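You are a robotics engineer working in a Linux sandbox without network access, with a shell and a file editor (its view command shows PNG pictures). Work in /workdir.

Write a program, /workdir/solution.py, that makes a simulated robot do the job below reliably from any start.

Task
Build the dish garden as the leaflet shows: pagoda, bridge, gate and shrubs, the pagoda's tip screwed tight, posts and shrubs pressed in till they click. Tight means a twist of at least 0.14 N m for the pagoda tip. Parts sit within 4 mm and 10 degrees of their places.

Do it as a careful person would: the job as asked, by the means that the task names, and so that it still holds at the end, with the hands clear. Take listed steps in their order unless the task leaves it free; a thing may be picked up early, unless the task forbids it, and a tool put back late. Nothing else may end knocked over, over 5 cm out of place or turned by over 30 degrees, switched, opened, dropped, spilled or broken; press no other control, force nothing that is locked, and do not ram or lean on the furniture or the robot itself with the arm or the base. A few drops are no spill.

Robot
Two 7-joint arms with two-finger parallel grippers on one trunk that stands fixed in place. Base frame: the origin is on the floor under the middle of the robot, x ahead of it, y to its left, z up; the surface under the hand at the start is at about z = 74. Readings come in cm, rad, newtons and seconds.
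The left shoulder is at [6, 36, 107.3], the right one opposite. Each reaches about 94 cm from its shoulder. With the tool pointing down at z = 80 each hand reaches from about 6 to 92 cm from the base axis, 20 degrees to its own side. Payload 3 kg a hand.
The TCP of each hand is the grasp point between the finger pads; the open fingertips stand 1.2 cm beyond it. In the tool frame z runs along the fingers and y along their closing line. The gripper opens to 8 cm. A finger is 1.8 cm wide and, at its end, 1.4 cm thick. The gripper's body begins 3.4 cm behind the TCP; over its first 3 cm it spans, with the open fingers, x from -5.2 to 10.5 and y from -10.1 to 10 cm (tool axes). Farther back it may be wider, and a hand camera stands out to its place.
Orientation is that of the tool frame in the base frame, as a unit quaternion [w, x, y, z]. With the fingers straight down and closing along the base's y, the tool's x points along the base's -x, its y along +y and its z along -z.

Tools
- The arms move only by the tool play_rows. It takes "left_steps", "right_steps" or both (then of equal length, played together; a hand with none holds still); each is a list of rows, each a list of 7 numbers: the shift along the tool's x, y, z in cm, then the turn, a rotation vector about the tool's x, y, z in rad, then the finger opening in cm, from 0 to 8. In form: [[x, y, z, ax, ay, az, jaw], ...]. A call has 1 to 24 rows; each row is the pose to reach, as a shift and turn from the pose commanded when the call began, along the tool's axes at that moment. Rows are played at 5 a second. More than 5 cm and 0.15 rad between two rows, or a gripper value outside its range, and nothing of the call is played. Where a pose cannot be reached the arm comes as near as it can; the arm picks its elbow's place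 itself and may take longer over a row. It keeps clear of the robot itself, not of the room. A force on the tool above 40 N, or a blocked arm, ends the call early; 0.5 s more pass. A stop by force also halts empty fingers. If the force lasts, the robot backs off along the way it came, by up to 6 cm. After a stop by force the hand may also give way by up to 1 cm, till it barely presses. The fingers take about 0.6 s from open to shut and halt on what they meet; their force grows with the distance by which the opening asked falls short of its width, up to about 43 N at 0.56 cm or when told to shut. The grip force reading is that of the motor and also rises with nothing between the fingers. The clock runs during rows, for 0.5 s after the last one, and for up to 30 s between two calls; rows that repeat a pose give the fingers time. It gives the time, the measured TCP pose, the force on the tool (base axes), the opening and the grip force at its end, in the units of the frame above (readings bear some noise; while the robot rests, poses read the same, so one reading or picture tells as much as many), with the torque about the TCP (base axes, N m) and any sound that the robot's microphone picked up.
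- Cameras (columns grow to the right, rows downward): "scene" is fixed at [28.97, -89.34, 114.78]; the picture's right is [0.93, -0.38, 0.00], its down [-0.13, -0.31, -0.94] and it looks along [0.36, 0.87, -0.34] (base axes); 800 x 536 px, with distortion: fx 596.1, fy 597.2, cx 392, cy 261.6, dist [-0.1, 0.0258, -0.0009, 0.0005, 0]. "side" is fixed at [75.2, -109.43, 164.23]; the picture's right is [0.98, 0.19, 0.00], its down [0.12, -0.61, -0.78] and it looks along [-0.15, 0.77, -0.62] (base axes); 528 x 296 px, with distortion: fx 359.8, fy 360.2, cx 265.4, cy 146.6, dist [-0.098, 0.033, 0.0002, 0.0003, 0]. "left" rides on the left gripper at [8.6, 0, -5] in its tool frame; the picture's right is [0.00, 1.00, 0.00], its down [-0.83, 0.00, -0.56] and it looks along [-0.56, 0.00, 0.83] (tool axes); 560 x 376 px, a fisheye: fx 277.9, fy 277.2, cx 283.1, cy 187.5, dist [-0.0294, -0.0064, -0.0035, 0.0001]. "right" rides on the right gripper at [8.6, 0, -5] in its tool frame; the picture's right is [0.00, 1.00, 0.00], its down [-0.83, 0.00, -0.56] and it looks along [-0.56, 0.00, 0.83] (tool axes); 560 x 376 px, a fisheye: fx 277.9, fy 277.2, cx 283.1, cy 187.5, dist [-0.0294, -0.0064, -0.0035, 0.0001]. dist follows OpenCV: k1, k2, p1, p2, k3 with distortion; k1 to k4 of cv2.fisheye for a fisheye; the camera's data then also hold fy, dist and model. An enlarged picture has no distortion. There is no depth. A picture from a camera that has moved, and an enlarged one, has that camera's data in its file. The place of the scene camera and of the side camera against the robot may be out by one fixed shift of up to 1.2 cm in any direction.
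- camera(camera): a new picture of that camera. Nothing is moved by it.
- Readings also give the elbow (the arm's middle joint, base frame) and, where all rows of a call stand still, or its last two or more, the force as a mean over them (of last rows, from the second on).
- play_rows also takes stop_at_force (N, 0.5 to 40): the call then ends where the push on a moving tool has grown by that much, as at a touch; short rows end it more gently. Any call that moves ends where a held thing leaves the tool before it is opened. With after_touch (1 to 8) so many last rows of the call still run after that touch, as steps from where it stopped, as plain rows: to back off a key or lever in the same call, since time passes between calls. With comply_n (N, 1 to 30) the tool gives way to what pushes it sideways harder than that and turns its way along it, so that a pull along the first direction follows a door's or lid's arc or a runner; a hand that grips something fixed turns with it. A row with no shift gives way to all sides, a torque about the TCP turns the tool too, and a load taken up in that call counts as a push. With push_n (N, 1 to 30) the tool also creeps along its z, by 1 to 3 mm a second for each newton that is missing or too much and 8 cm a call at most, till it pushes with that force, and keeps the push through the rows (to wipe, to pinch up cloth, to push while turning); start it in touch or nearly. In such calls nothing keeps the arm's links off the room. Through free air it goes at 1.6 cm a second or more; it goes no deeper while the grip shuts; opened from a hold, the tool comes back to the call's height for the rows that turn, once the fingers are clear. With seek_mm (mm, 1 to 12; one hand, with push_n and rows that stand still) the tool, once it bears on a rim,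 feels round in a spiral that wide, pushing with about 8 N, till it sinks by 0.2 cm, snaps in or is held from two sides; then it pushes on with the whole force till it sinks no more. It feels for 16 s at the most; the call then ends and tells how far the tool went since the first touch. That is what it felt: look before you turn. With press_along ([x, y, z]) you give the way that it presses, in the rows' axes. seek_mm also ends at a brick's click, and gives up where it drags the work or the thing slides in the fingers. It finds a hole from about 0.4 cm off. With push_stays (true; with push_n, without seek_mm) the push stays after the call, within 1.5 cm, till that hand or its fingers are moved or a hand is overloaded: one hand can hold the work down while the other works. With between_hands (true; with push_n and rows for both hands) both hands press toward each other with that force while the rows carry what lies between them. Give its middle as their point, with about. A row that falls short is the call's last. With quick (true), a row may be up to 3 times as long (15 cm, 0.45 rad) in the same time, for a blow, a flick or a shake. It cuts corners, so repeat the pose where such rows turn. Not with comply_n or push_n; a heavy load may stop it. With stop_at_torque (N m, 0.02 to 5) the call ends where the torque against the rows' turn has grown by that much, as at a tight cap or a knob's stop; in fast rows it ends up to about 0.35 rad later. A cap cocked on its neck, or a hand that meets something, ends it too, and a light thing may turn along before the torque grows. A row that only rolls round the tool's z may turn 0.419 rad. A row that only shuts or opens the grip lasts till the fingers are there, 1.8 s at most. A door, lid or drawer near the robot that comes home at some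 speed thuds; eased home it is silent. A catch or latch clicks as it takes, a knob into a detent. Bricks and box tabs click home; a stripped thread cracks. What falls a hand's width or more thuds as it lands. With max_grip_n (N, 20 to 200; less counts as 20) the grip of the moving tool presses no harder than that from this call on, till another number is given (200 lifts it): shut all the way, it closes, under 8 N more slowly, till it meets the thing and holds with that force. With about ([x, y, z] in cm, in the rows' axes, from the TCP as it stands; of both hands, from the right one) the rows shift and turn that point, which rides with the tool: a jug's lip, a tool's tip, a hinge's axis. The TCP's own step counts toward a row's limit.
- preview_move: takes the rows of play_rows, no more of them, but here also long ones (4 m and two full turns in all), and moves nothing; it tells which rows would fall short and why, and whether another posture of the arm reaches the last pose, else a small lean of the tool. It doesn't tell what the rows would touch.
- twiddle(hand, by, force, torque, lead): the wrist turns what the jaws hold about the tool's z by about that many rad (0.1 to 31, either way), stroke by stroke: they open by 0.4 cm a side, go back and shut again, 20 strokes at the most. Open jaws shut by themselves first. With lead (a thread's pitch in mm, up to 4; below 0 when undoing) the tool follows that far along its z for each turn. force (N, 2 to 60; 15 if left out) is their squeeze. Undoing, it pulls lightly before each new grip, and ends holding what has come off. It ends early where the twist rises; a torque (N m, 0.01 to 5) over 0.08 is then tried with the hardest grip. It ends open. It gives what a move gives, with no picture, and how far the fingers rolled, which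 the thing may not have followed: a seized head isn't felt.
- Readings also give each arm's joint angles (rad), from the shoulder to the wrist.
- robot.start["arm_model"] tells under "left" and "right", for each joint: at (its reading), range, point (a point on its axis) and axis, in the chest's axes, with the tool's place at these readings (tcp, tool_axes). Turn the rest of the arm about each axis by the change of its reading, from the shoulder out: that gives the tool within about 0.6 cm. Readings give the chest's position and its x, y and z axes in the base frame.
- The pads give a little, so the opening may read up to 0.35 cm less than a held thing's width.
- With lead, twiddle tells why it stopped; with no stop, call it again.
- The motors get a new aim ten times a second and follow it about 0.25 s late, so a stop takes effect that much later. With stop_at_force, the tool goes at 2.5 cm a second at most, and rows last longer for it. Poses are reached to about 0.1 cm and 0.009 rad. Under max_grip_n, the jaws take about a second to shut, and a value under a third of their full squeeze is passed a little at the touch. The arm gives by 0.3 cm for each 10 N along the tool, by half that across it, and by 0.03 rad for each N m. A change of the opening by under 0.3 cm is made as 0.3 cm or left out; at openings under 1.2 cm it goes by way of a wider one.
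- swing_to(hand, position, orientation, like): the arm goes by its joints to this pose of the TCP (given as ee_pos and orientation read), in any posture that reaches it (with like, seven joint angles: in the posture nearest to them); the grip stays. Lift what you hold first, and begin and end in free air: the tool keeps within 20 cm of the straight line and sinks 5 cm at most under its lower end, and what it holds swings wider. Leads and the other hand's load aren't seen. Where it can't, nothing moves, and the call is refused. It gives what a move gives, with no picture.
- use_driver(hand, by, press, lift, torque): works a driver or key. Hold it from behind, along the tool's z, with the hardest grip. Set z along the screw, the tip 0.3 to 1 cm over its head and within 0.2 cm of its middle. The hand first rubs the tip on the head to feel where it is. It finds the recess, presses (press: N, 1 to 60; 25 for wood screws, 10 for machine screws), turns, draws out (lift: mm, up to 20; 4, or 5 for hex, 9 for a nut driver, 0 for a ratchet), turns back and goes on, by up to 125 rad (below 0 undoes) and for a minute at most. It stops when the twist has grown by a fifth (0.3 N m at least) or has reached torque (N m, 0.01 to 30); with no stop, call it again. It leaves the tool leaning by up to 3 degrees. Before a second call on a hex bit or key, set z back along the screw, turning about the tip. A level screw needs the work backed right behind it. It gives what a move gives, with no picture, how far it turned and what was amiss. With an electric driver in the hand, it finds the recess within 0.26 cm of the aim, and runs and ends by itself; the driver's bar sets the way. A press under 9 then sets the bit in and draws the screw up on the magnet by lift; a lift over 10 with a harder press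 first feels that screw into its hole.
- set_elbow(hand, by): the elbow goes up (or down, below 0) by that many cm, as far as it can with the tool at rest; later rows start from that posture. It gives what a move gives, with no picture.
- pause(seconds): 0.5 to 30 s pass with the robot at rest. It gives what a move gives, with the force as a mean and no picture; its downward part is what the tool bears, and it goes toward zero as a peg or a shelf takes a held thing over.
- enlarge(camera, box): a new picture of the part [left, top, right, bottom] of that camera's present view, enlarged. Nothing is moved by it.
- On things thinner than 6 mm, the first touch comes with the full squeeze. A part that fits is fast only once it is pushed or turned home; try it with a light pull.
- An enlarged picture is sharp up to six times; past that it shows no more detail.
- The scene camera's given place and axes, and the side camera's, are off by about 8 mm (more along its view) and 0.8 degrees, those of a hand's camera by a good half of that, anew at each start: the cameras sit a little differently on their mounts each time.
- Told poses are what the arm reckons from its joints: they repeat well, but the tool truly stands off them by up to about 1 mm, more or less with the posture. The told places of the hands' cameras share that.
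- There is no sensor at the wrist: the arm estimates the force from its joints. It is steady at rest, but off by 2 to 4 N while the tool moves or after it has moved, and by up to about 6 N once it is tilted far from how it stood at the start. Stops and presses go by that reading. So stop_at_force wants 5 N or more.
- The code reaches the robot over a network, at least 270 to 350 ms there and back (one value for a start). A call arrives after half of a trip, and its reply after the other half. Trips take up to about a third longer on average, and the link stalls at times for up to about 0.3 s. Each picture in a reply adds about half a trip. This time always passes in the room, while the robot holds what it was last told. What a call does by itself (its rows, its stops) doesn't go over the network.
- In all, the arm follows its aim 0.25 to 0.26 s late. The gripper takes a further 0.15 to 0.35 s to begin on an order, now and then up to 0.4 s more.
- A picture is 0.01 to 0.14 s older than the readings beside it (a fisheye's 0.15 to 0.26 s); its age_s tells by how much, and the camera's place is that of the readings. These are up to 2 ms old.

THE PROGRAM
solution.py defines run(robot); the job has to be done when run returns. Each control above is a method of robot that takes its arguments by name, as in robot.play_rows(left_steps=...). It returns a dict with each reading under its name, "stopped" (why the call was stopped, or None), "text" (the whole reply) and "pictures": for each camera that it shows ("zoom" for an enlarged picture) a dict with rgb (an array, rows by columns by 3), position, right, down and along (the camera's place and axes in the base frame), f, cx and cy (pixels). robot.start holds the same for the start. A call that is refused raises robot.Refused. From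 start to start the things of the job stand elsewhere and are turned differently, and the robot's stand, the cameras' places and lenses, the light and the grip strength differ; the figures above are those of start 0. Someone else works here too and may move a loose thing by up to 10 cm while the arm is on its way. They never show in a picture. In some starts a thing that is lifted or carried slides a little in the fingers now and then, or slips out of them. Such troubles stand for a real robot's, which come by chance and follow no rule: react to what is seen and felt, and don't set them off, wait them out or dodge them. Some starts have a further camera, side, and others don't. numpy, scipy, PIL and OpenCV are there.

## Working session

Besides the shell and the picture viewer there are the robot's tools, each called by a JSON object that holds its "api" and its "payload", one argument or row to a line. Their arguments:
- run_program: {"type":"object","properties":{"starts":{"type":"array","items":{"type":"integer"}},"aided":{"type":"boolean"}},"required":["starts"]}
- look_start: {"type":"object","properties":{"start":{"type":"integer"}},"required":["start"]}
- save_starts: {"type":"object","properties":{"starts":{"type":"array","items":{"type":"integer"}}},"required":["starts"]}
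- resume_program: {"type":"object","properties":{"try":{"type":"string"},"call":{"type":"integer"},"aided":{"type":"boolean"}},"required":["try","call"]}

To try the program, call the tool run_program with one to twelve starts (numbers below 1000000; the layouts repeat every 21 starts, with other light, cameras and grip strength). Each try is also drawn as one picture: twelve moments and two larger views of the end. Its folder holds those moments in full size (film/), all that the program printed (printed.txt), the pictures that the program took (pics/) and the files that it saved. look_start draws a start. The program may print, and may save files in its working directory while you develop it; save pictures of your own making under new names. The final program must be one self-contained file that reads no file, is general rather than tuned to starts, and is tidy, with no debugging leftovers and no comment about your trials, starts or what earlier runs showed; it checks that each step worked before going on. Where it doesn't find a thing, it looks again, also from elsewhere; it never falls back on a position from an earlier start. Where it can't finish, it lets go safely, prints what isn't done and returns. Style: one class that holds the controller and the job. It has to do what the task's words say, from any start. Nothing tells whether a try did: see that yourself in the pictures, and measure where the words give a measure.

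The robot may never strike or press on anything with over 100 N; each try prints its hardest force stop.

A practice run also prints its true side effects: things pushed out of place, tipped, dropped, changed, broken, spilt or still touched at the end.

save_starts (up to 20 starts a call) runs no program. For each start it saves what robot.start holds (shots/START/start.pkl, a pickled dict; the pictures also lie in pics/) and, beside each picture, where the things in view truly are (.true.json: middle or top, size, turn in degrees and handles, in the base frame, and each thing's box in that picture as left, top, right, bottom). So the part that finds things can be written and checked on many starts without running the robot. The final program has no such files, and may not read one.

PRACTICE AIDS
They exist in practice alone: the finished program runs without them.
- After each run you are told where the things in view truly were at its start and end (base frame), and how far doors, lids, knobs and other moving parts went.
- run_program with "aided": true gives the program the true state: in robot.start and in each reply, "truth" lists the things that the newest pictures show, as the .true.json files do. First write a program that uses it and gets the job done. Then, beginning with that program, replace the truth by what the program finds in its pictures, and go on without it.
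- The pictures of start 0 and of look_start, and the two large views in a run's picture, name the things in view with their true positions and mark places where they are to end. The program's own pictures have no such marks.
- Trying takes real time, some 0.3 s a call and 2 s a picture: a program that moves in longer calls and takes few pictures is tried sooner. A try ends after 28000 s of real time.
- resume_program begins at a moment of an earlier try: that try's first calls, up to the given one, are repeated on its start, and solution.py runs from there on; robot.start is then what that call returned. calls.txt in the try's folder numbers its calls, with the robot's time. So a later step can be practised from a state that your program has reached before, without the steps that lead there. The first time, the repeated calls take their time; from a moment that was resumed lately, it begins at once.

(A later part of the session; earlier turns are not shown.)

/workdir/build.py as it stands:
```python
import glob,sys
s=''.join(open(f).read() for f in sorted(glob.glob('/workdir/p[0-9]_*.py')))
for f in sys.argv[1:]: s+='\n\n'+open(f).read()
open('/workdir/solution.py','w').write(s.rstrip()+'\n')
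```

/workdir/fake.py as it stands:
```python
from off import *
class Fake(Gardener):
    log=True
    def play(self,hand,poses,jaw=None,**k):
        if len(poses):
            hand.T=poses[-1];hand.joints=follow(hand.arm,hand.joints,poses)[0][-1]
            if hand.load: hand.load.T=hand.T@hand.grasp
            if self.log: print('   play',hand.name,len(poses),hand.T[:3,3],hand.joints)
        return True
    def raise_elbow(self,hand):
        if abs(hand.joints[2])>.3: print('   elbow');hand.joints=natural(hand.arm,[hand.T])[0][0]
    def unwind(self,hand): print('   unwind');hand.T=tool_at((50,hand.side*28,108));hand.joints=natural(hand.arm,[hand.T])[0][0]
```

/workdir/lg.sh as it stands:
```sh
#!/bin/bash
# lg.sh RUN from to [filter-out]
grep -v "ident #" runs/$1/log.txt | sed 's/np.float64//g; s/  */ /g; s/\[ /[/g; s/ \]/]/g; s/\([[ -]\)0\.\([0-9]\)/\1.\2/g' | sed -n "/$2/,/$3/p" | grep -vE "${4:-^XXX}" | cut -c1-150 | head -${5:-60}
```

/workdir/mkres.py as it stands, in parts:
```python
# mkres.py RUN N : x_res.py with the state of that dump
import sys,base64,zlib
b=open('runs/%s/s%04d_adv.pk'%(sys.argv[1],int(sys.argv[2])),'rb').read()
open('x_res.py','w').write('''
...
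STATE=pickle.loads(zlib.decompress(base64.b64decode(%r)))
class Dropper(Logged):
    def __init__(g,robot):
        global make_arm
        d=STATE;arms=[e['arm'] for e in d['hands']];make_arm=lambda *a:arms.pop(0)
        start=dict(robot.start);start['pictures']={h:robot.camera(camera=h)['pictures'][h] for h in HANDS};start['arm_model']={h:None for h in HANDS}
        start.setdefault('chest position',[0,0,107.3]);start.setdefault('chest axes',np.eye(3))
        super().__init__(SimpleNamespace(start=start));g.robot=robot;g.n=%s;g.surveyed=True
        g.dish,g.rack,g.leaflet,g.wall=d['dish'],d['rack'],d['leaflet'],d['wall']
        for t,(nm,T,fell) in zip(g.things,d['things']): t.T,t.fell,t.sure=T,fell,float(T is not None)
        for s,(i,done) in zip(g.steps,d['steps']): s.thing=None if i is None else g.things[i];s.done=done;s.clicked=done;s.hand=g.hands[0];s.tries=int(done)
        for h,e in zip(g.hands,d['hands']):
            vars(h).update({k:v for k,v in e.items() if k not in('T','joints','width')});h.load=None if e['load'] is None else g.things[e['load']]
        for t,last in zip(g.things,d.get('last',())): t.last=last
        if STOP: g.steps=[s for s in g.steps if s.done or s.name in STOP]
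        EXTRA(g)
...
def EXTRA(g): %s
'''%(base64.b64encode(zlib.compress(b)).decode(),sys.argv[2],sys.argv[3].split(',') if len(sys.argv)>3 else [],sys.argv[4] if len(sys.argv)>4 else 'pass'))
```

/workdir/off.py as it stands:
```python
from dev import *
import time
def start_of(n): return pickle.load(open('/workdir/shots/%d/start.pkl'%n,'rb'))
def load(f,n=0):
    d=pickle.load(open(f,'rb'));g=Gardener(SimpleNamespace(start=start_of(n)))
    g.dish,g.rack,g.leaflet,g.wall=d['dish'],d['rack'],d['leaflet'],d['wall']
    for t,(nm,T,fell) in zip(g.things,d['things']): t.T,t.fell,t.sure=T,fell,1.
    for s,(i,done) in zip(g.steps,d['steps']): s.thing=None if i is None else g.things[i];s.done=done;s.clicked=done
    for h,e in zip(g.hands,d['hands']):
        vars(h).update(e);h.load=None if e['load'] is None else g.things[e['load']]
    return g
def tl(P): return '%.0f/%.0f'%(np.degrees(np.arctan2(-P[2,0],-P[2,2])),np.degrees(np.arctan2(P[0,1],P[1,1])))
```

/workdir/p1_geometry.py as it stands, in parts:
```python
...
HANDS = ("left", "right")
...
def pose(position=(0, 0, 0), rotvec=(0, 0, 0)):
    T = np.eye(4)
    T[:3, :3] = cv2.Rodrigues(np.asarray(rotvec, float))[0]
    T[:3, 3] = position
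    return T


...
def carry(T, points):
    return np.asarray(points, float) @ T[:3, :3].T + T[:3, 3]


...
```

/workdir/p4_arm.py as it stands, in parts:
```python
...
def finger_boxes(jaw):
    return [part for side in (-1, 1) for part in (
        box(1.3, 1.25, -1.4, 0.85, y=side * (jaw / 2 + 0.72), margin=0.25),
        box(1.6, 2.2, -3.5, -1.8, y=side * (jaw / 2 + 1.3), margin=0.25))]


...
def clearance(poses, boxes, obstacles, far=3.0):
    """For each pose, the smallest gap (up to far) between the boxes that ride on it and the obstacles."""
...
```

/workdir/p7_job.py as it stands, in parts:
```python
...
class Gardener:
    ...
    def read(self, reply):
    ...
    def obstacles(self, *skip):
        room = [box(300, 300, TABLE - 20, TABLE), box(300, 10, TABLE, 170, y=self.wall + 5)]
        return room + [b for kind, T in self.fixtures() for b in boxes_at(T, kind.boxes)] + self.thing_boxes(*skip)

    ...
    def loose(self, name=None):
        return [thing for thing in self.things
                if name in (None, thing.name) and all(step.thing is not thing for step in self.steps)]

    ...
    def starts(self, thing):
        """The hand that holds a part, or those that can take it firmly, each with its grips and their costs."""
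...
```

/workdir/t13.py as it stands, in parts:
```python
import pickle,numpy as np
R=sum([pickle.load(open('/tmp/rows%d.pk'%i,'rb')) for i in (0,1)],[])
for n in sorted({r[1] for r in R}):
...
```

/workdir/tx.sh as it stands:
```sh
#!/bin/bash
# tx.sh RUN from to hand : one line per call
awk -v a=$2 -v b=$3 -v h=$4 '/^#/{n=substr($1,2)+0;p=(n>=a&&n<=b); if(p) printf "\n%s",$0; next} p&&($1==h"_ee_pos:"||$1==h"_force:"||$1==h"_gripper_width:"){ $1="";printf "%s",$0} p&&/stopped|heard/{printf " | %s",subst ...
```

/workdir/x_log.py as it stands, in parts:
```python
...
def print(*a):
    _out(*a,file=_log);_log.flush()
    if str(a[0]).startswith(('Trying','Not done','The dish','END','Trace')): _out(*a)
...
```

```bash
cd /workdir && python3 - <<'E'
s=open('mkres.py').read()
s=s.replace("b=open('runs/%s/s%04d_adv.pk'%(sys.argv[1],int(sys.argv[2])),'rb').read()","import pickle\nb=pickle.dumps([(int(a.split('@')[1]),open('runs/%s/s%04d_adv.pk'%(a.split('@')[0],int(a.split('@')[1])),'rb').read()) for a in sys.argv[1].split(',')])")
s=s.replace("d=STATE;arms","n,d=min(((n,pickle.loads(b)) for n,b in STATE),key=lambda e:sum(np.linalg.norm(h['T'][:3,3]-robot.start[k+'_ee_pos']) for h,k in zip(e[1]['hands'],HANDS)));arms")
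s=s.replace("g.n=%s;","g.n=n+2;").replace(",sys.argv[2],sys.argv[3].split(',') if len(sys.argv)>3 else [],sys.argv[4] if len(sys.argv)>4 else 'pass'))",",sys.argv[2].split(',') if len(sys.argv)>2 else [],sys.argv[3] if len(sys.argv)>3 else 'pass'))")
s=s.replace("# mkres.py RUN N :","# mkres.py RUN@N,RUN@N [steps,to,keep] [extra code on g] :")
open('mkres.py','w').write(s)
E
ls runs/040_start{84,89,93}/s03[345]*_adv.pk | tr '\n' ' '; python3 mkres.py 040_start85@316,040_start84@343,040_start89@332,040_start93@354 railing "[setattr(t,'last',g.hands[0].T[:3,3].copy()) for t in g.things if t.T is None]" && python3 build.py x_log.py x_res.py
```

```text
runs/040_start84/s0331_adv.pk runs/040_start84/s0340_adv.pk runs/040_start84/s0343_adv.pk runs/040_start89/s0332_adv.pk runs/040_start93/s0332_adv.pk runs/040_start93/s0340_adv.pk runs/040_start93/s0342_adv.pk runs/040_start93/s0350_adv.pk runs/040_start93/s0354_adv.pk 
```

{"api": "resume_program", "payload": {
  "try": "040_start85",
  "call": 316,
  "aided": true
}}

```text
start 85: the program ran to its end; ended at 991 s after 76 calls; force stops 0; side effects: none; picture: runs/041_start85/film.png
truly, at the start (base frame, cm): garden dish middle [69.0, -2.8, 82.4], turned -89.0 degrees; pagoda plinth middle [78.0, -35.0, 75.7], turned -6.0 degrees; large roof middle [68.3, -28.0, 75.0], turned 139.0 degrees; large storey middle [77.9, -43.6, 74.9], turned 61.0 degrees; medium roof middle [60.0, -53.1, 74.9], turned -151.0 degrees; small storey middle [65.4, -41.1, 74.8], turned 113.0 degrees; small roof middle [82.7, -54.6, 74.8], turned 101.0 degrees; bridge railing middle [74.5, 33.0, 78.0], turned -90.0 degrees; bridge railing middle [74.5, 22.0, 78.0], turned -90.0 degrees; bridge deck middle [47.0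, -22.8, 75.2], turned -139.0 degrees; gate lintel middle [49.0, 4.8, 74.7], turned -50.0 degrees; pagoda tip middle [44.2, -4.3, 75.1], turned 42.0 degrees; gate post middle [67.5, 31.5, 79.2], turned 90.0 degrees; gate post middle [67.5, 25.5, 79.2], turned 90.0 degrees; green shrub middle [86.3, 45.5, 75.9], turned -161.0 degrees; red shrub middle [54.3, 20.5, 75.9], turned -49.0 degrees
truly, at the end (base frame, cm): garden dish middle [68.9, -2.8, 82.4], turned -89.0 degrees; pagoda plinth middle [73.0, -11.3, 78.9], turned -179.0 degrees; large roof middle [73.0, -11.3, 81.6], turned 90.0 degrees; large storey middle [73.0, -11.3, 83.6], turned -90.0 degrees; medium roof middle [73.0, -11.3, 85.4], turned 0.0 degrees; small storey middle [73.0, -11.3, 87.2], turned -179.0 degrees; small roof middle [73.0, -11.3, 88.8], turned -89.0 degrees; bridge railing middle [67.1, -1.9, 80.2], turned -90.0 degrees; bridge railing middle [63.8, -1.9, 80.2], turned 91.0 degrees; bridge deck middle [65.4, -1.8, 78.4], turned -90.0 degrees; gate lintel middle [49.0, 4.8, 74.7], turned -50.0 degrees; pagoda tip middle [73.0, -11.3, 91.5], turned -83.0 degrees; gate post middle [67.5, 31.5, 79.2], turned 90.0 degrees; gate post middle [67.5, 25.5, 79.2], turned 84.0 degrees; green shrub middle [86.3, 45.5, 75.9], turned -161.0 degrees; red shrub middle [54.3, 20.8, 75.9], turned -50.0 degrees
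Trying again: the railing did not follow the fingers.
The dish garden is built.
END t 990.9 calls 392 real 256
```

```bash
cd /workdir && ./lg.sh 041_start85 "find_parts" "END" " reg \|held" 50; grep -A14 "push_n" runs/041_start85/text.txt | cut -c1-200 | head -30
```

```text
 find_parts #323 []
== #323 t783 railing plan 23.53 left w0.0 0/80 drag 0/80 [50.5 13.26 75.66] 5.5s
== #323 t783 railing plan .57 left w0.5 15/90 seat 15/89 .2s
 confirm #326 railing .94 d [.15 .06 -0.] .6
 TRUTH #330 bridge railing [74.5 33. 82.] -90.0 1
 held #331 True l .67 w .52 d(tool) [-.11 -.06 -.12] [.05 -1.77 -.04]
 plan .02 left w0.5 15/91 seat 14/90 .0s
 TRUTH #332 bridge railing [67.2 -1.8 83.] -90.0 2
 reg l .43 [.06 .01 -.02] | r .59 [-.04 -.07 -.07] ang 78
 held #334 True l .58 r .38 w .52 d(tool) [.15 -.03 .08] [0. 1.95 -0.]
 lower left .02 [-.04 -.05] calls 2 F [.3 2.2 2.1]
 TRUTH #340 bridge railing [67.2 -1.9 80.2] -90.0 0
 reg l .49 [.01 .01 -.01] | r .61 [-.04 -.06 -.07] ang 72
 check #343 True ev .36 fill 1.00 .98 [-.05 -.08 .02] 1.6
== #343 t837 railing plan 23.53 left w0.0 0/80 drag 0/80 [50.5 13.26 75.66] 5.4s
 withdraw right 1
 TRUTH #347 bridge railing [55.4 13.9 74.2] 13.0 90
 confirm #349 railing .30 d [1.33 -.13 0.] 3.1
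 reident railing .00
 LOSE #349 railing [50.49 13.17 74.23]
Trying again: the railing did not follow the fingers.
 confirm #351 railing .11 d [-1.11 -.46 -0.] 1.8
 reident railing .00
 confirm #352 railing .14 d [-.64 .74 -0.] .2
 reident railing .00
 find_parts #355 []
== #355 t876 railing plan 8.86 right w4.1 28/-15 hand over 53/-137 [52.83 -1.51 99.72] 7.4s
 withdraw left 1
 confirm #359 railing .90 d [-0. .09 0.] 2.3
 TRUTH #361 red shrub [54.3 20.8 75.9] -50.0 90
 TRUTH #363 bridge railing [55.3 13.9 78.2] 13.0 90
 held #364 True r .39 w 3.89 d(tool) [.24 .12 -.07] [.03 2.15 .06]
 plan 6.36 right w3.9 28/-13 hand over 55/-135 [52.76 -1.47 99.81] 2.5s
 TRUTH #365 bridge railing [53.9 8.3 113.4] 72.0 95
 TRUTH #366 bridge railing [51.8 -.1 99.2] 148.0 65
 #367 l [41.84 45.42 110.03] F [.2 .9 .4] w .0 | | 
 held #370 True l .29 r .37 w 3.89 d(tool) [-.1 .01 .04] [-.15 -.34 .08]
 held #376 True l .53 w .52 d(tool) [-.08 .08 -.09] [-.01 -1.56 .06]
 plan .03 left w0.5 -27/-4 seat 13/89 .0s
 TRUTH #379 bridge railing [63.7 -1.8 83.2] 90.0 2
 reg l .36 [0. .01 -.01] | r .58 [-.05 -.09 -.11] ang 78
 held #381 True l .54 r .34 w .52 d(tool) [.18 -.1 -0.] [.02 1.87 -.05]
 lower left -.02 [.03 -0.] calls 2 F [-.7 .7 1.1]
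 TRUTH #387 bridge railing [63.8 -1.9 80.2] 91.0 0
 reg l .38 [-.04 .03 -.03] | r .53 [-.06 -.07 -.11] ang 72
 check #390 True ev .32 fill 1.00 1.00 [.02 -.02 .01] .7
 withdraw left 1
 withdraw right 1
The dish garden is built.
END t 990.9 calls 392 real 256
#347 play_rows {'push_n': 7, 'press_along': [0.0015284249021227467, -0.001290358719724047, 0.9999979994438454]}
t: 861.4
left_ee_pos: [50.48, 13.08, 75.7]
left_orientation: [0.003, 0.644, 0.765, 0.002]
left_force: [1.6, 1.8, 5.5]
left_wrist_torque: [-0.13, -0.23, 0.0]
left_gripper_width: 0.0
left_grasp_force: 25.8
left_joint angles: [0.593, 0.508, -0.093, 2.353, 0.155, 0.278, -1.037]
left_elbow: [25.1, 24.0, 130.92]
right_ee_pos: [41.97, -53.99, 109.94]
right_orientation: [-0.001, 0.0, 1.0, -0.001]
right_force: [-0.5, 0.4, 0.7]
right_wrist_torque: [0.02, -0.19, 0.12]
right_gripper_width: 0.0
```

{"api": "resume_program", "payload": {
  "try": "040_start84",
  "call": 343,
  "aided": true
}}

```text
start 84: the program ran to its end; ended at 1126 s after 75 calls; force stops 0; side effects: none; picture: runs/042_start84/film.png
truly, at the start (base frame, cm): garden dish middle [68.6, -2.3, 82.4], turned -91.0 degrees; pagoda plinth middle [64.4, -32.6, 75.7], turned 146.0 degrees; large roof middle [90.1, -35.1, 75.0], turned 176.0 degrees; large storey middle [75.7, -33.7, 74.9], turned -83.0 degrees; medium roof middle [45.0, -28.3, 74.9], turned -12.0 degrees; small storey middle [40.7, -6.8, 74.8], turned -167.0 degrees; small roof middle [69.0, -45.3, 74.8], turned -165.0 degrees; bridge railing middle [67.4, 39.1, 78.0], turned -97.0 degrees; bridge railing middle [66.0, 28.2, 78.0], turned -97.0 degrees; bridge deck middle [47.7, -20.8, 75.2], turned 177.0 degrees; gate lintel middle [49.7, -0.1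, 74.7], turned 164.0 degrees; pagoda tip middle [72.2, -23.3, 75.1], turned 1.0 degrees; gate post middle [60.3, 38.5, 79.2], turned 83.0 degrees; gate post middle [59.5, 32.5, 79.2], turned 83.0 degrees; green shrub middle [90.1, 25.0, 75.9], turned 106.0 degrees; red shrub middle [56.6, 41.1, 76.3], turned -148.0 degrees
truly, at the end (base frame, cm): garden dish middle [68.6, -2.3, 82.4], turned -91.0 degrees; pagoda plinth middle [72.4, -10.9, 78.9], turned -91.0 degrees; large roof middle [72.4, -10.9, 81.6], turned 89.0 degrees; large storey middle [72.4, -10.9, 83.6], turned -91.0 degrees; medium roof middle [72.4, -10.9, 85.4], turned 89.0 degrees; small storey middle [72.4, -10.9, 87.2], turned -91.0 degrees; small roof middle [72.4, -10.9, 88.8], turned -91.0 degrees; bridge railing middle [66.7, -1.2, 80.2], turned -90.0 degrees; bridge railing middle [69.0, 25.1, 76.7], turned -115.0 degrees; bridge deck middle [65.0, -1.2, 78.4], turned -91.0 degrees; gate lintel middle [49.7, -0.1, 74.7], turned 164.0 degrees; pagoda tip middle [72.4, -10.9, 91.5], turned -90.0 degrees; gate post middle [60.6, 38.1, 79.2], turned 84.0 degrees; gate post middle [59.9, 32.1, 79.2], turned 83.0 degrees; green shrub middle [90.1, 25.0, 75.9], turned 106.0 degrees; red shrub middle [56.6, 40.8, 75.9], turned -155.0 degrees
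Trying again: the railing was not caught.
Trying again: the railing was not caught.
Trying again: the railing was not caught.
Trying again: the railing was not caught.
Trying again: the railing was not caught.
Trying again: the railing was not caught.
Trace debug abort at railing
END t 1125.8 calls 418 real 297
```

{"api": "resume_program", "payload": {
  "try": "040_start89",
  "call": 332,
  "aided": true
}}

```text
start 89: the program ran to its end; ended at 1362 s after 112 calls; force stops 0; side effects: none; picture: runs/043_start89/film.png
truly, at the start (base frame, cm): garden dish middle [71.7, -9.9, 82.4], turned -88.0 degrees; pagoda plinth middle [51.3, -28.9, 75.7], turned 89.0 degrees; large roof middle [79.5, -59.2, 75.0], turned -92.0 degrees; large storey middle [91.0, -40.2, 74.9], turned -10.0 degrees; medium roof middle [72.2, -37.9, 74.9], turned -107.0 degrees; small storey middle [49.2, -44.0, 74.8], turned -23.0 degrees; small roof middle [70.0, -51.3, 74.8], turned 34.0 degrees; bridge railing middle [74.5, 28.0, 78.0], turned -90.0 degrees; bridge railing middle [74.5, 17.0, 78.0], turned -90.0 degrees; bridge deck middle [52.0, -16.6, 75.2], turned 66.0 degrees; gate lintel middle [47.7, 15.6, 74.7], turned -91.0 degrees; pagoda tip middle [48.2, 3.2, 75.1], turned 4.0 degrees; gate post middle [67.5, 26.5, 79.2], turned 90.0 degrees; gate post middle [67.5, 20.5, 79.2], turned 90.0 degrees; green shrub middle [71.9, 42.9, 75.9], turned -91.0 degrees; red shrub middle [81.0, 39.0, 75.9], turned 60.0 degrees
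truly, at the end (base frame, cm): garden dish middle [71.7, -9.9, 82.4], turned -88.0 degrees; pagoda plinth middle [75.9, -18.2, 78.9], turned -178.0 degrees; large roof middle [75.9, -18.2, 81.6], turned -88.0 degrees; large storey middle [75.9, -18.2, 83.6], turned -178.0 degrees; medium roof middle [76.0, -18.2, 85.4], turned 91.0 degrees; small storey middle [75.9, -18.2, 87.2], turned -88.0 degrees; small roof middle [75.9, -18.2, 88.8], turned 92.0 degrees; bridge railing middle [41.4, -4.1, 74.2], turned 121.0 degrees; bridge railing middle [43.3, -0.2, 74.5], turned 125.0 degrees; bridge deck middle [68.2, -9.1, 78.4], turned 92.0 degrees; gate lintel middle [47.7, 15.8, 74.7], turned -94.0 degrees; pagoda tip middle [75.9, -18.3, 91.5], turned -137.0 degrees; gate post middle [40.1, 5.3, 75.9], turned -71.0 degrees; gate post middle [42.5, 14.4, 74.8], turned -99.0 degrees; green shrub middle [71.9, 42.9, 75.9], turned -91.0 degrees; red shrub middle [81.0, 39.0, 75.9], turned 60.0 degrees
Trying again: the railing needs another grip.
Trying again: the railing did not stay as it was put down.
Trying again: the railing was not caught.
Trying again: the railing is no longer where it was.
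Trying again: the right hand did not get to its place.
Trying again: the right hand did not get to its place.
Trace debug abort at railing
END t 1361.3 calls 444 real 724
```

{"api": "resume_program", "payload": {
  "try": "040_start93",
  "call": 354,
  "aided": true
}}

```text
start 93: the program ran to its end; ended at 1883 s after 427 calls; force stops 0; side effects: garden rail2 is still touched; picture: runs/044_start93/film.png
truly, at the start (base frame, cm): garden dish middle [70.7, 1.7, 82.4], turned -95.0 degrees; pagoda plinth middle [78.6, -21.6, 75.7], turned -64.0 degrees; large roof middle [48.0, -9.9, 75.0], turned 175.0 degrees; large storey middle [64.8, -35.5, 74.9], turned 41.0 degrees; medium roof middle [54.7, -21.3, 74.9], turned -58.0 degrees; small storey middle [57.9, -30.5, 74.8], turned 175.0 degrees; small roof middle [75.4, -43.2, 74.8], turned -41.0 degrees; bridge railing middle [79.0, 38.0, 78.0], turned -90.0 degrees; bridge railing middle [79.0, 27.0, 78.0], turned -90.0 degrees; bridge deck middle [44.9, 3.2, 75.2], turned -6.0 degrees; gate lintel middle [54.1, 15.7, 74.7], turned 18.0 degrees; pagoda tip middle [64.0, -19.4, 75.1], turned -88.0 degrees; gate post middle [72.0, 36.5, 79.2], turned 90.0 degrees; gate post middle [72.0, 30.5, 79.2], turned 90.0 degrees; green shrub middle [83.8, 49.5, 75.9], turned -122.0 degrees; red shrub middle [91.6, 31.5, 75.9], turned -177.0 degrees
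truly, at the end (base frame, cm): garden dish middle [70.7, 1.7, 82.4], turned -95.0 degrees; pagoda plinth middle [73.9, -7.2, 78.9], turned 175.0 degrees; large roof middle [74.0, -7.2, 81.6], turned 84.0 degrees; large storey middle [73.9, -7.2, 83.6], turned -95.0 degrees; medium roof middle [74.0, -7.1, 85.4], turned 175.0 degrees; small storey middle [74.0, -7.1, 87.2], turned -95.0 degrees; small roof middle [73.9, -7.2, 88.8], turned -6.0 degrees; bridge railing middle [68.9, 2.7, 80.2], turned -95.0 degrees; bridge railing middle [65.4, 2.9, 82.2], turned 84.0 degrees; bridge deck middle [67.2, 2.9, 78.4], turned -95.0 degrees; gate lintel middle [54.1, 15.7, 74.7], turned 18.0 degrees; pagoda tip middle [73.9, -7.2, 91.5], turned -81.0 degrees; gate post middle [72.0, 36.5, 79.2], turned 90.0 degrees; gate post middle [71.9, 30.5, 79.2], turned 90.0 degrees; green shrub middle [83.8, 49.5, 75.9], turned -122.0 degrees; red shrub middle [91.6, 31.5, 75.9], turned -177.0 degrees
Trying again: the railing does not go in.
Trying again: the railing does not go in.
Trying again: the railing does not go in.
Trying again: the railing does not go in.
Trying again: the railing does not go in.
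Trying again: the railing does not go in.
Trace debug abort at railing
END t 1882.5 calls 781 real 1967
```

```bash
cd /workdir && ./lg.sh 042_start84 "== .* railing plan [0-9][0-9.]* .*hand over" "END" " reg \|held\|ident\|find_parts\|Trying\|LOSE\|plan \.5" 24; grep -n "max_grip" runs/042_start84/text.txt | head -3;  echo; ./lg.sh 043_start89 "find_parts" "END" " reg \|find_parts\|withdraw" 60
```

```text
== #347 t856 railing plan 6.26 left w4.1 37/119 hand over -41/-18 [52.09 1.71 100.54] 5.2s
== #347 t856 railing plan .59 left w0.5 15/97 seat 15/91 .1s
 confirm #349 railing .98 d [.11 .08 0.] .2
 TRUTH #353 bridge railing [67.4 39. 82.] -97.0 0
 held #354 True l .57 w .51 d(tool) [-.12 .06 -.17] [0. -1.66 .09]
 plan .25 left w0.5 15/97 seat 13/91 .0s
 TRUTH #355 bridge railing [66.8 -1.2 83.1] -91.0 1
 reg l .44 [.02 -.01 .01] | r .58 [-.03 -.04 -.05] ang 79
 held #357 True l .51 r .36 w .51 d(tool) [.15 -.04 .16] [.02 1.64 .01]
 lower left .01 [-.01 .05] calls 2 F [-.7 -.2 2.7]
 TRUTH #362 bridge railing [66.7 -1.2 80.2] -90.0 0
 reg l .50 [-.01 -.01 -0.] | r .60 [-.03 -.04 -.06] ang 72
 check #365 True ev .31 fill 1.00 1.00 [.03 .03 -.01] .7
== #365 t902 railing plan 7.09 left w4.1 -28/-61 hand over 67/142 [52.12 1.59 100.82] 7.7s
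 confirm #368 railing .97 d [.08 -.02 0.] .3
 TRUTH #372 bridge railing [68.5 25.4 76.7] -118.0 73
 TRUTH #372 gate post [60.4 38.3 79.2] 83.0 0
 TRUTH #372 gate post [59.6 32.4 79.2] 83.0 0
 TRUTH #372 red shrub [56.6 41. 76.1] -153.0 94
 LOSE #373 railing [68.1 25.48 76.85]
Trying again: the railing was not caught.
 confirm #375 railing .21 d [-.43 -.32 0.] .1
 reident railing .84 [68.38 25.28 76.81] tilt 72
 find_parts #375 []
93:#352 play_rows {'max_grip_n': 25}
392:#371 play_rows {'max_grip_n': 25}
551:#380 play_rows {'max_grip_n': 25}

 find_parts #348 [('railing', (0.53))]
== #348 t858 railing plan 6.95 left w2.0 -12/90 rest -12/30 [46.97 .01 76.36] ROUGH 11.3s
== #348 t858 railing plan 8.18 left w1.5 -17/89 rest -17/-1 [47.45 -.09 77.81] ROUGH 10.6s
 withdraw right 1
 confirm #351 railing .93 d [.46 -.35 -0.] .2
Trying again: the railing needs another grip.
== #351 t898 railing plan 8.19 left w2.0 -7/-90 rest -7/30 [45.9 .64 77.2] ROUGH 10.2s
== #351 t898 railing plan 8.42 left w2.0 -17/89 rest -17/-1 [47.11 -.16 77.9] ROUGH 9.7s
 confirm #354 railing .93 d [.16 .27 0.] .5
 TRUTH #357 bridge railing [74.1 16.9 78.] -89.0 6
 TRUTH #357 bridge railing [74.9 17. 78.] -89.0 3
 TRUTH #357 gate post [67.9 26.5 79.2] 91.0 0
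 TRUTH #357 gate post [68. 20.5 79.2] 91.0 0
 TRUTH #358 bridge railing [74.2 16.9 82.9] -91.0 5
 TRUTH #358 bridge railing [75. 17. 82.9] -91.0 4
 TRUTH #358 gate post [68. 27.1 80.7] 90.0 23
 TRUTH #358 gate post [68. 21.3 82.4] 90.0 23
 held #359 True l .60 w 1.2 d(tool) [.03 -.06 -.06] [2.84 1.37 .39]
 plan 2.06 left w1.2 -7/-89 rest -6/0 [45.65 -.09 77.14] ROUGH 1.2s
 TRUTH #360 bridge railing [47. .2 80.1] 180.0 6
 TRUTH #360 bridge railing [47.2 -.3 80.1] 180.0 6
 TRUTH #360 gate lintel [47.7 15.8 74.7] -94.0 0
 TRUTH #360 gate post [43.9 5.1 77.1] -72.0 101
 TRUTH #360 gate post [42.5 14.4 74.8] -99.0 90
 TRUTH #365 gate post [43.8 4.9 76.9] -71.0 104
 TRUTH #367 bridge railing [42.1 -3.9 74.4] 111.0 89
 TRUTH #367 bridge railing [45.4 -1. 78.8] 174.0 28
 TRUTH #367 gate post [40.4 5.3 75.9] -70.0 112
 TRUTH #368 bridge railing [41.5 -4.1 74.2] 121.0 90
 TRUTH #368 bridge railing [43.1 -.4 74.5] 126.0 81
 confirm #369 railing .22 d [.03 .52 0.] 18.1
 reident railing .17 [43.85 -.88 76.08] tilt 0
 LOSE #369 railing [46.87 -.45 76.09]
Trying again: the railing did not stay as it was put down.
 confirm #371 railing .03 d [0. -.44 -0.] .8
 reident railing .00
 confirm #372 railing .02 d [-.19 -.84 -0.] 6.3
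 reident railing .00
 withdraw left 1
 withdraw right 1
 withdraw left 1
 find_parts #389 []
== #389 t1044 railing plan 22.17 right w0.0 20/140 drag 20/140 [36.76 -4.23 75.9] 10.4s
== #389 t1044 railing plan 9.69 left w4.1 -42/54 hand over -78/-66 [52.05 1.75 99.88] 13.2s
 withdraw right 1
 confirm #392 railing .66 d [-.1 -.11 0.] .5
 reident railing .78 [43.2 -.45 74.48] tilt 83
 TRUTH #396 gate post [40.2 5.3 75.9] -71.0 111
 TRUTH #397 bridge railing [43.3 -.3 74.5] 125.0 82
 LAG #399 left [44.33 -1.16 84.2] .20 1.2 [.52 .76 .29 1.57 -.11 1.6 -.19]
 LOSE #399 railing [43.2 -.45 74.48]
Trying again: the railing was not caught.
 confirm #401 railing .02 d [-.21 1.2 -0.] 1.0
 reident railing .00
 confirm #402 railing .02 d [-.17 -.84 -0.] 5.6
 reident railing .00
 withdraw right 1
 withdraw left 1
 find_parts #417 []
== #417 t1174 railing plan 22.17 right w0.0 20/140 drag 20/140 [36.76 -4.23 75.9] 10.5s
```

```bash
cd /workdir && ./lg.sh 044_start93 "== .*ROUGH" "does not go in" "find_parts\|withdraw" 100 | sed -n '1,200p' | tail -62 | cut -c1-120
```

```text
== #361 t903 railing plan 20.53 left w2.0 5/45 rest -30/30 [47. 0. 79.43] ROUGH 6.5s
== #361 t903 railing plan .58 left w0.5 15/90 seat 15/96 .2s
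 confirm #363 railing .99 d [-.01 .04 0.] .1
 TRUTH #367 bridge railing [79. 38. 81.9] -90.0 0
 held #368 True l .67 w .5 d(tool) [.31 -.04 -.13] [.03 1.6 -.02]
 plan .04 left w0.5 15/90 seat 17/96 .0s
 TRUTH #369 bridge railing [69. 2.4 83.1] -96.0 1
 reg l .37 [-0. .15 -.11] | r .39 [-.02 .07 .01] ang 100
 held #371 True l .69 r .36 w .5 d(tool) [-.31 .01 .1] [.02 -.63 -.01]
 lower left .07 [.02 -.04] calls 2 F [1.2 -.4 -.1]
 TRUTH #378 bridge railing [69. 2.7 80.2] -96.0 0
 reg l .35 [.01 .02 -.03] | r .36 [-.02 .07 .01] ang 90
 check #381 True ev .37 fill 1.00 1.00 [-.07 -.11 .05] 1.8
== #381 t955 railing plan 20.37 left w2.0 -31/-117 rest -30/30 [47. 0. 77.03] ROUGH 6.6s
 withdraw right 1
 confirm #385 railing .97 d [-.18 .07 -0.] .2
 TRUTH #388 bridge railing [81.3 17.8 76.] 118.0 180
 TRUTH #389 bridge railing [81.2 17.7 80.] 117.0 179
 held #390 False l -.00 w .5 d(tool) [0. 0. 0.] [0. 0. 0.]
 plan 14.01 left w0.5 -31/-117 rest -30/30 [47. 0. 77.01] ROUGH 1.0s
 TRUTH #391 bridge railing [55.8 5.3 89.7] 10.0 162
 TRUTH #392 bridge railing [46. .6 79.9] -30.0 179
 TRUTH #393 bridge railing [46. .6 76.8] -30.0 179
 confirm #397 railing .19 d [.43 .96 -0.] 8.2
 reident railing .93 [45.3 .85 76.08] tilt 0
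== #397 t1011 railing plan .09 left w0.5 0/-150 seat 0/96 .2s
 confirm #401 railing .86 d [.35 -.23 0.] .3
 TRUTH #404 bridge railing [46. .4 76.] -30.0 180
 TRUTH #405 bridge railing [45.9 .4 80.] -30.0 180
 held #406 True l .53 w .5 d(tool) [-.3 .08 -.07] [.12 .12 .12]
 plan .00 left w0.5 0/-150 seat 0/95 .0s
 TRUTH #409 bridge railing [65.6 3.8 83.2] 85.0 179
 reg l .46 [-0. -.02 .01] | r .33 [-.02 .07 .02] ang 90
 held #411 True l .60 r .04 w .5 d(tool) [.25 -.14 -.12] [0. .87 -.06]
 lower left 1.17 [-.02 -.03] calls 3 F [1.1 .8 -.4]
 reg l .52 [.01 -.03 0.] | r .33 [-.01 .05 .02] ang 91
 held #421 True l .64 r .06 w .5 d(tool) [-.28 -.01 .02] [-.04 1.21 .06]
 reg l .53 [.02 -.04 .02] | r .34 [-.01 .04 .01] ang 91
 held #427 True l .65 r .07 w .5 d(tool) [.36 -.01 -.03] [-.06 1.08 -.02]
 lower left 1.25 [.08 .05] calls 3 F [.4 .3 .9]
 reg l .48 [.06 -.04 .02] | r .30 [.01 .03 .04] ang 92
 held #435 True l .63 r .03 w .5 d(tool) [.06 -.04 -.09] [-.03 .84 -.05]
 lower left 1.31 [-.01 -.04] calls 2 F [.3 -.1 .5]
 reg l .49 [.04 -.04 .03] | r .28 [.01 .03 .04] ang 92
 held #444 True l .62 r .06 w .5 d(tool) [.02 .02 .19] [.01 1.19 .02]
 lower left 1.21 [-.03 .03] calls 2 F [.5 -.5 2.2]
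 reg l .40 [.01 -.04 .02] | r .27 [0. .05 .04] ang 93
 held #451 True l .66 r .04 w .5 d(tool) [.04 .02 -.09] [-0. .56 .05]
 lower left 1.54 [.01 .05] calls 2 F [-.6 0. .5]
 reg l .45 [.02 -.01 -.01] | r .28 [0. .04 .04] ang 93
 held #460 True l .64 r .04 w .5 d(tool) [.01 .02 -.08] [-.02 .3 -.01]
 lower left 1.62 [.03 .01] calls 2 F [.5 .1 .6]
 TRUTH #467 bridge railing [68.7 2.9 80.5] -95.0 8
 TRUTH #467 bridge deck [67.2 3.1 78.6] -95.0 4
 #467 l [65.31 3.29 82.23] F [2.9 -.4 .4] w .5 | it sank and bears again, or is held from two sid | the left tool went s
 seek left 1.12 [-.3 0.]
 TRUTH #468 bridge railing [69. 2.9 80.2] -95.0 5
Trying again: the railing does not go in.
```

```bash
cd /workdir && ./tx.sh 042_start84 366 373 left; ./tx.sh 042_start84 377 382 left;  cat > t49.py <<'E'
from fake import *
g=load('runs/042_start84/s0365_adv.pk');t=g.loose('railing')[0];step=next(s for s in g.steps if not s.done)
k=lk(kf('042_start84',368));t.T=k.T
h,grips,cost=g.starts(t)[0]
for i in np.argsort(cost)[:4]:
    P=t.T@grips[i].approach
    print(tl(P),cost[i],grips[i].width,'pose in part',grips[i].pose[:3,3],P[:3,3],'closing',P[:3,1],[round(float(clearance([P],finger_boxes(w),g.obstacles(t)[1:])[0]),2) for w in (4.1,4.8,6)])
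    for s in (-1,1): print('   tip',carry(P,np.array([0,s*2.05,1.2])),'part edge',carry(t.T,np.array([grips[i].pose[0,3],0,2.05+s*2.05*np.sign(grips[i].pose[2,1])])))
E
python3 t49.py
```

```text
#366  {} [68.51, 24.49, 83.94] [-1.3, 0.2, 3.0] 6.1
#367  {} [68.69, 26.47, 83.88] [-1.6, 0.6, 3.3] 6.1
#368 enlarge {'camera': 'left', 'box': [141, 135, 335, 329]}
#369  {} [68.74, 26.47, 82.8] [-1.6, 0.9, 4.7] 6.1
#370  {'saf': 7} [68.74, 26.53, 78.86] [-1.5, 0.7, 6.2] 6.08
#371  {'max_grip_n': 25} [68.74, 26.56, 78.81] [-0.4, 0.3, 4.1] 0.0
#372  {} [68.77, 26.6, 78.89] [-0.8, 2.2, 5.7] 6.1
#373  {} [68.75, 26.45, 82.88] [-1.1, 0.2, 2.7] 6.1


#377 enlarge {'camera': 'left', 'box': [202, 59, 432, 288]}
#378  {} [69.17, 26.39, 82.72] [-1.1, 0.0, 4.3] 6.08
#379  {'saf': 7} [69.24, 26.32, 78.81] [-1.2, 1.6, 5.5] 6.08
#380  {'max_grip_n': 25} [69.23, 26.3, 78.81] [-1.4, 1.7, 5.1] 0.0
#381  {} [69.24, 26.3, 78.82] [-1.2, 1.6, 4.9] 6.13
#382  {} [69.2, 26.33, 82.83] [-0.7, 1.3, 1.9] 6.13

0/-61 0.34899562553804964 4.1 pose in part [1.2   1.632 2.569] [67.576 24.393 78.55 ] closing [-0.824  0.46   0.329] [0.43, 0.32, 0.12]
   tip [68.92  23.642 76.742] part edge [69.224 23.473 76.163]
   tip [65.541 25.53  78.093] part edge [65.845 25.36  77.513]
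-0/119 0.3489980531244595 4.1 pose in part [1.2   1.632 2.569] [67.576 24.393 78.55 ] closing [ 0.824 -0.46  -0.329] [0.43, 0.32, 0.12]
   tip [65.541 25.53  78.093] part edge [65.845 25.36  77.513]
   tip [68.92  23.642 76.742] part edge [69.224 23.473 76.163]
0/-61 0.3494381757286379 4.1 pose in part [-1.2    1.632  2.569] [68.746 26.489 78.55 ] closing [-0.824  0.46   0.329] [0.43, 0.32, 0.12]
   tip [70.091 25.738 76.742] part edge [70.395 25.568 76.163]
   tip [66.711 27.625 78.093] part edge [67.015 27.456 77.514]
-0/119 0.3494408550200455 4.1 pose in part [-1.2    1.632  2.569] [68.746 26.489 78.55 ] closing [ 0.824 -0.46  -0.329] [0.43, 0.32, 0.12]
   tip [66.711 27.625 78.093] part edge [67.015 27.456 77.514]
   tip [70.091 25.738 76.742] part edge [70.395 25.568 76.163]
```

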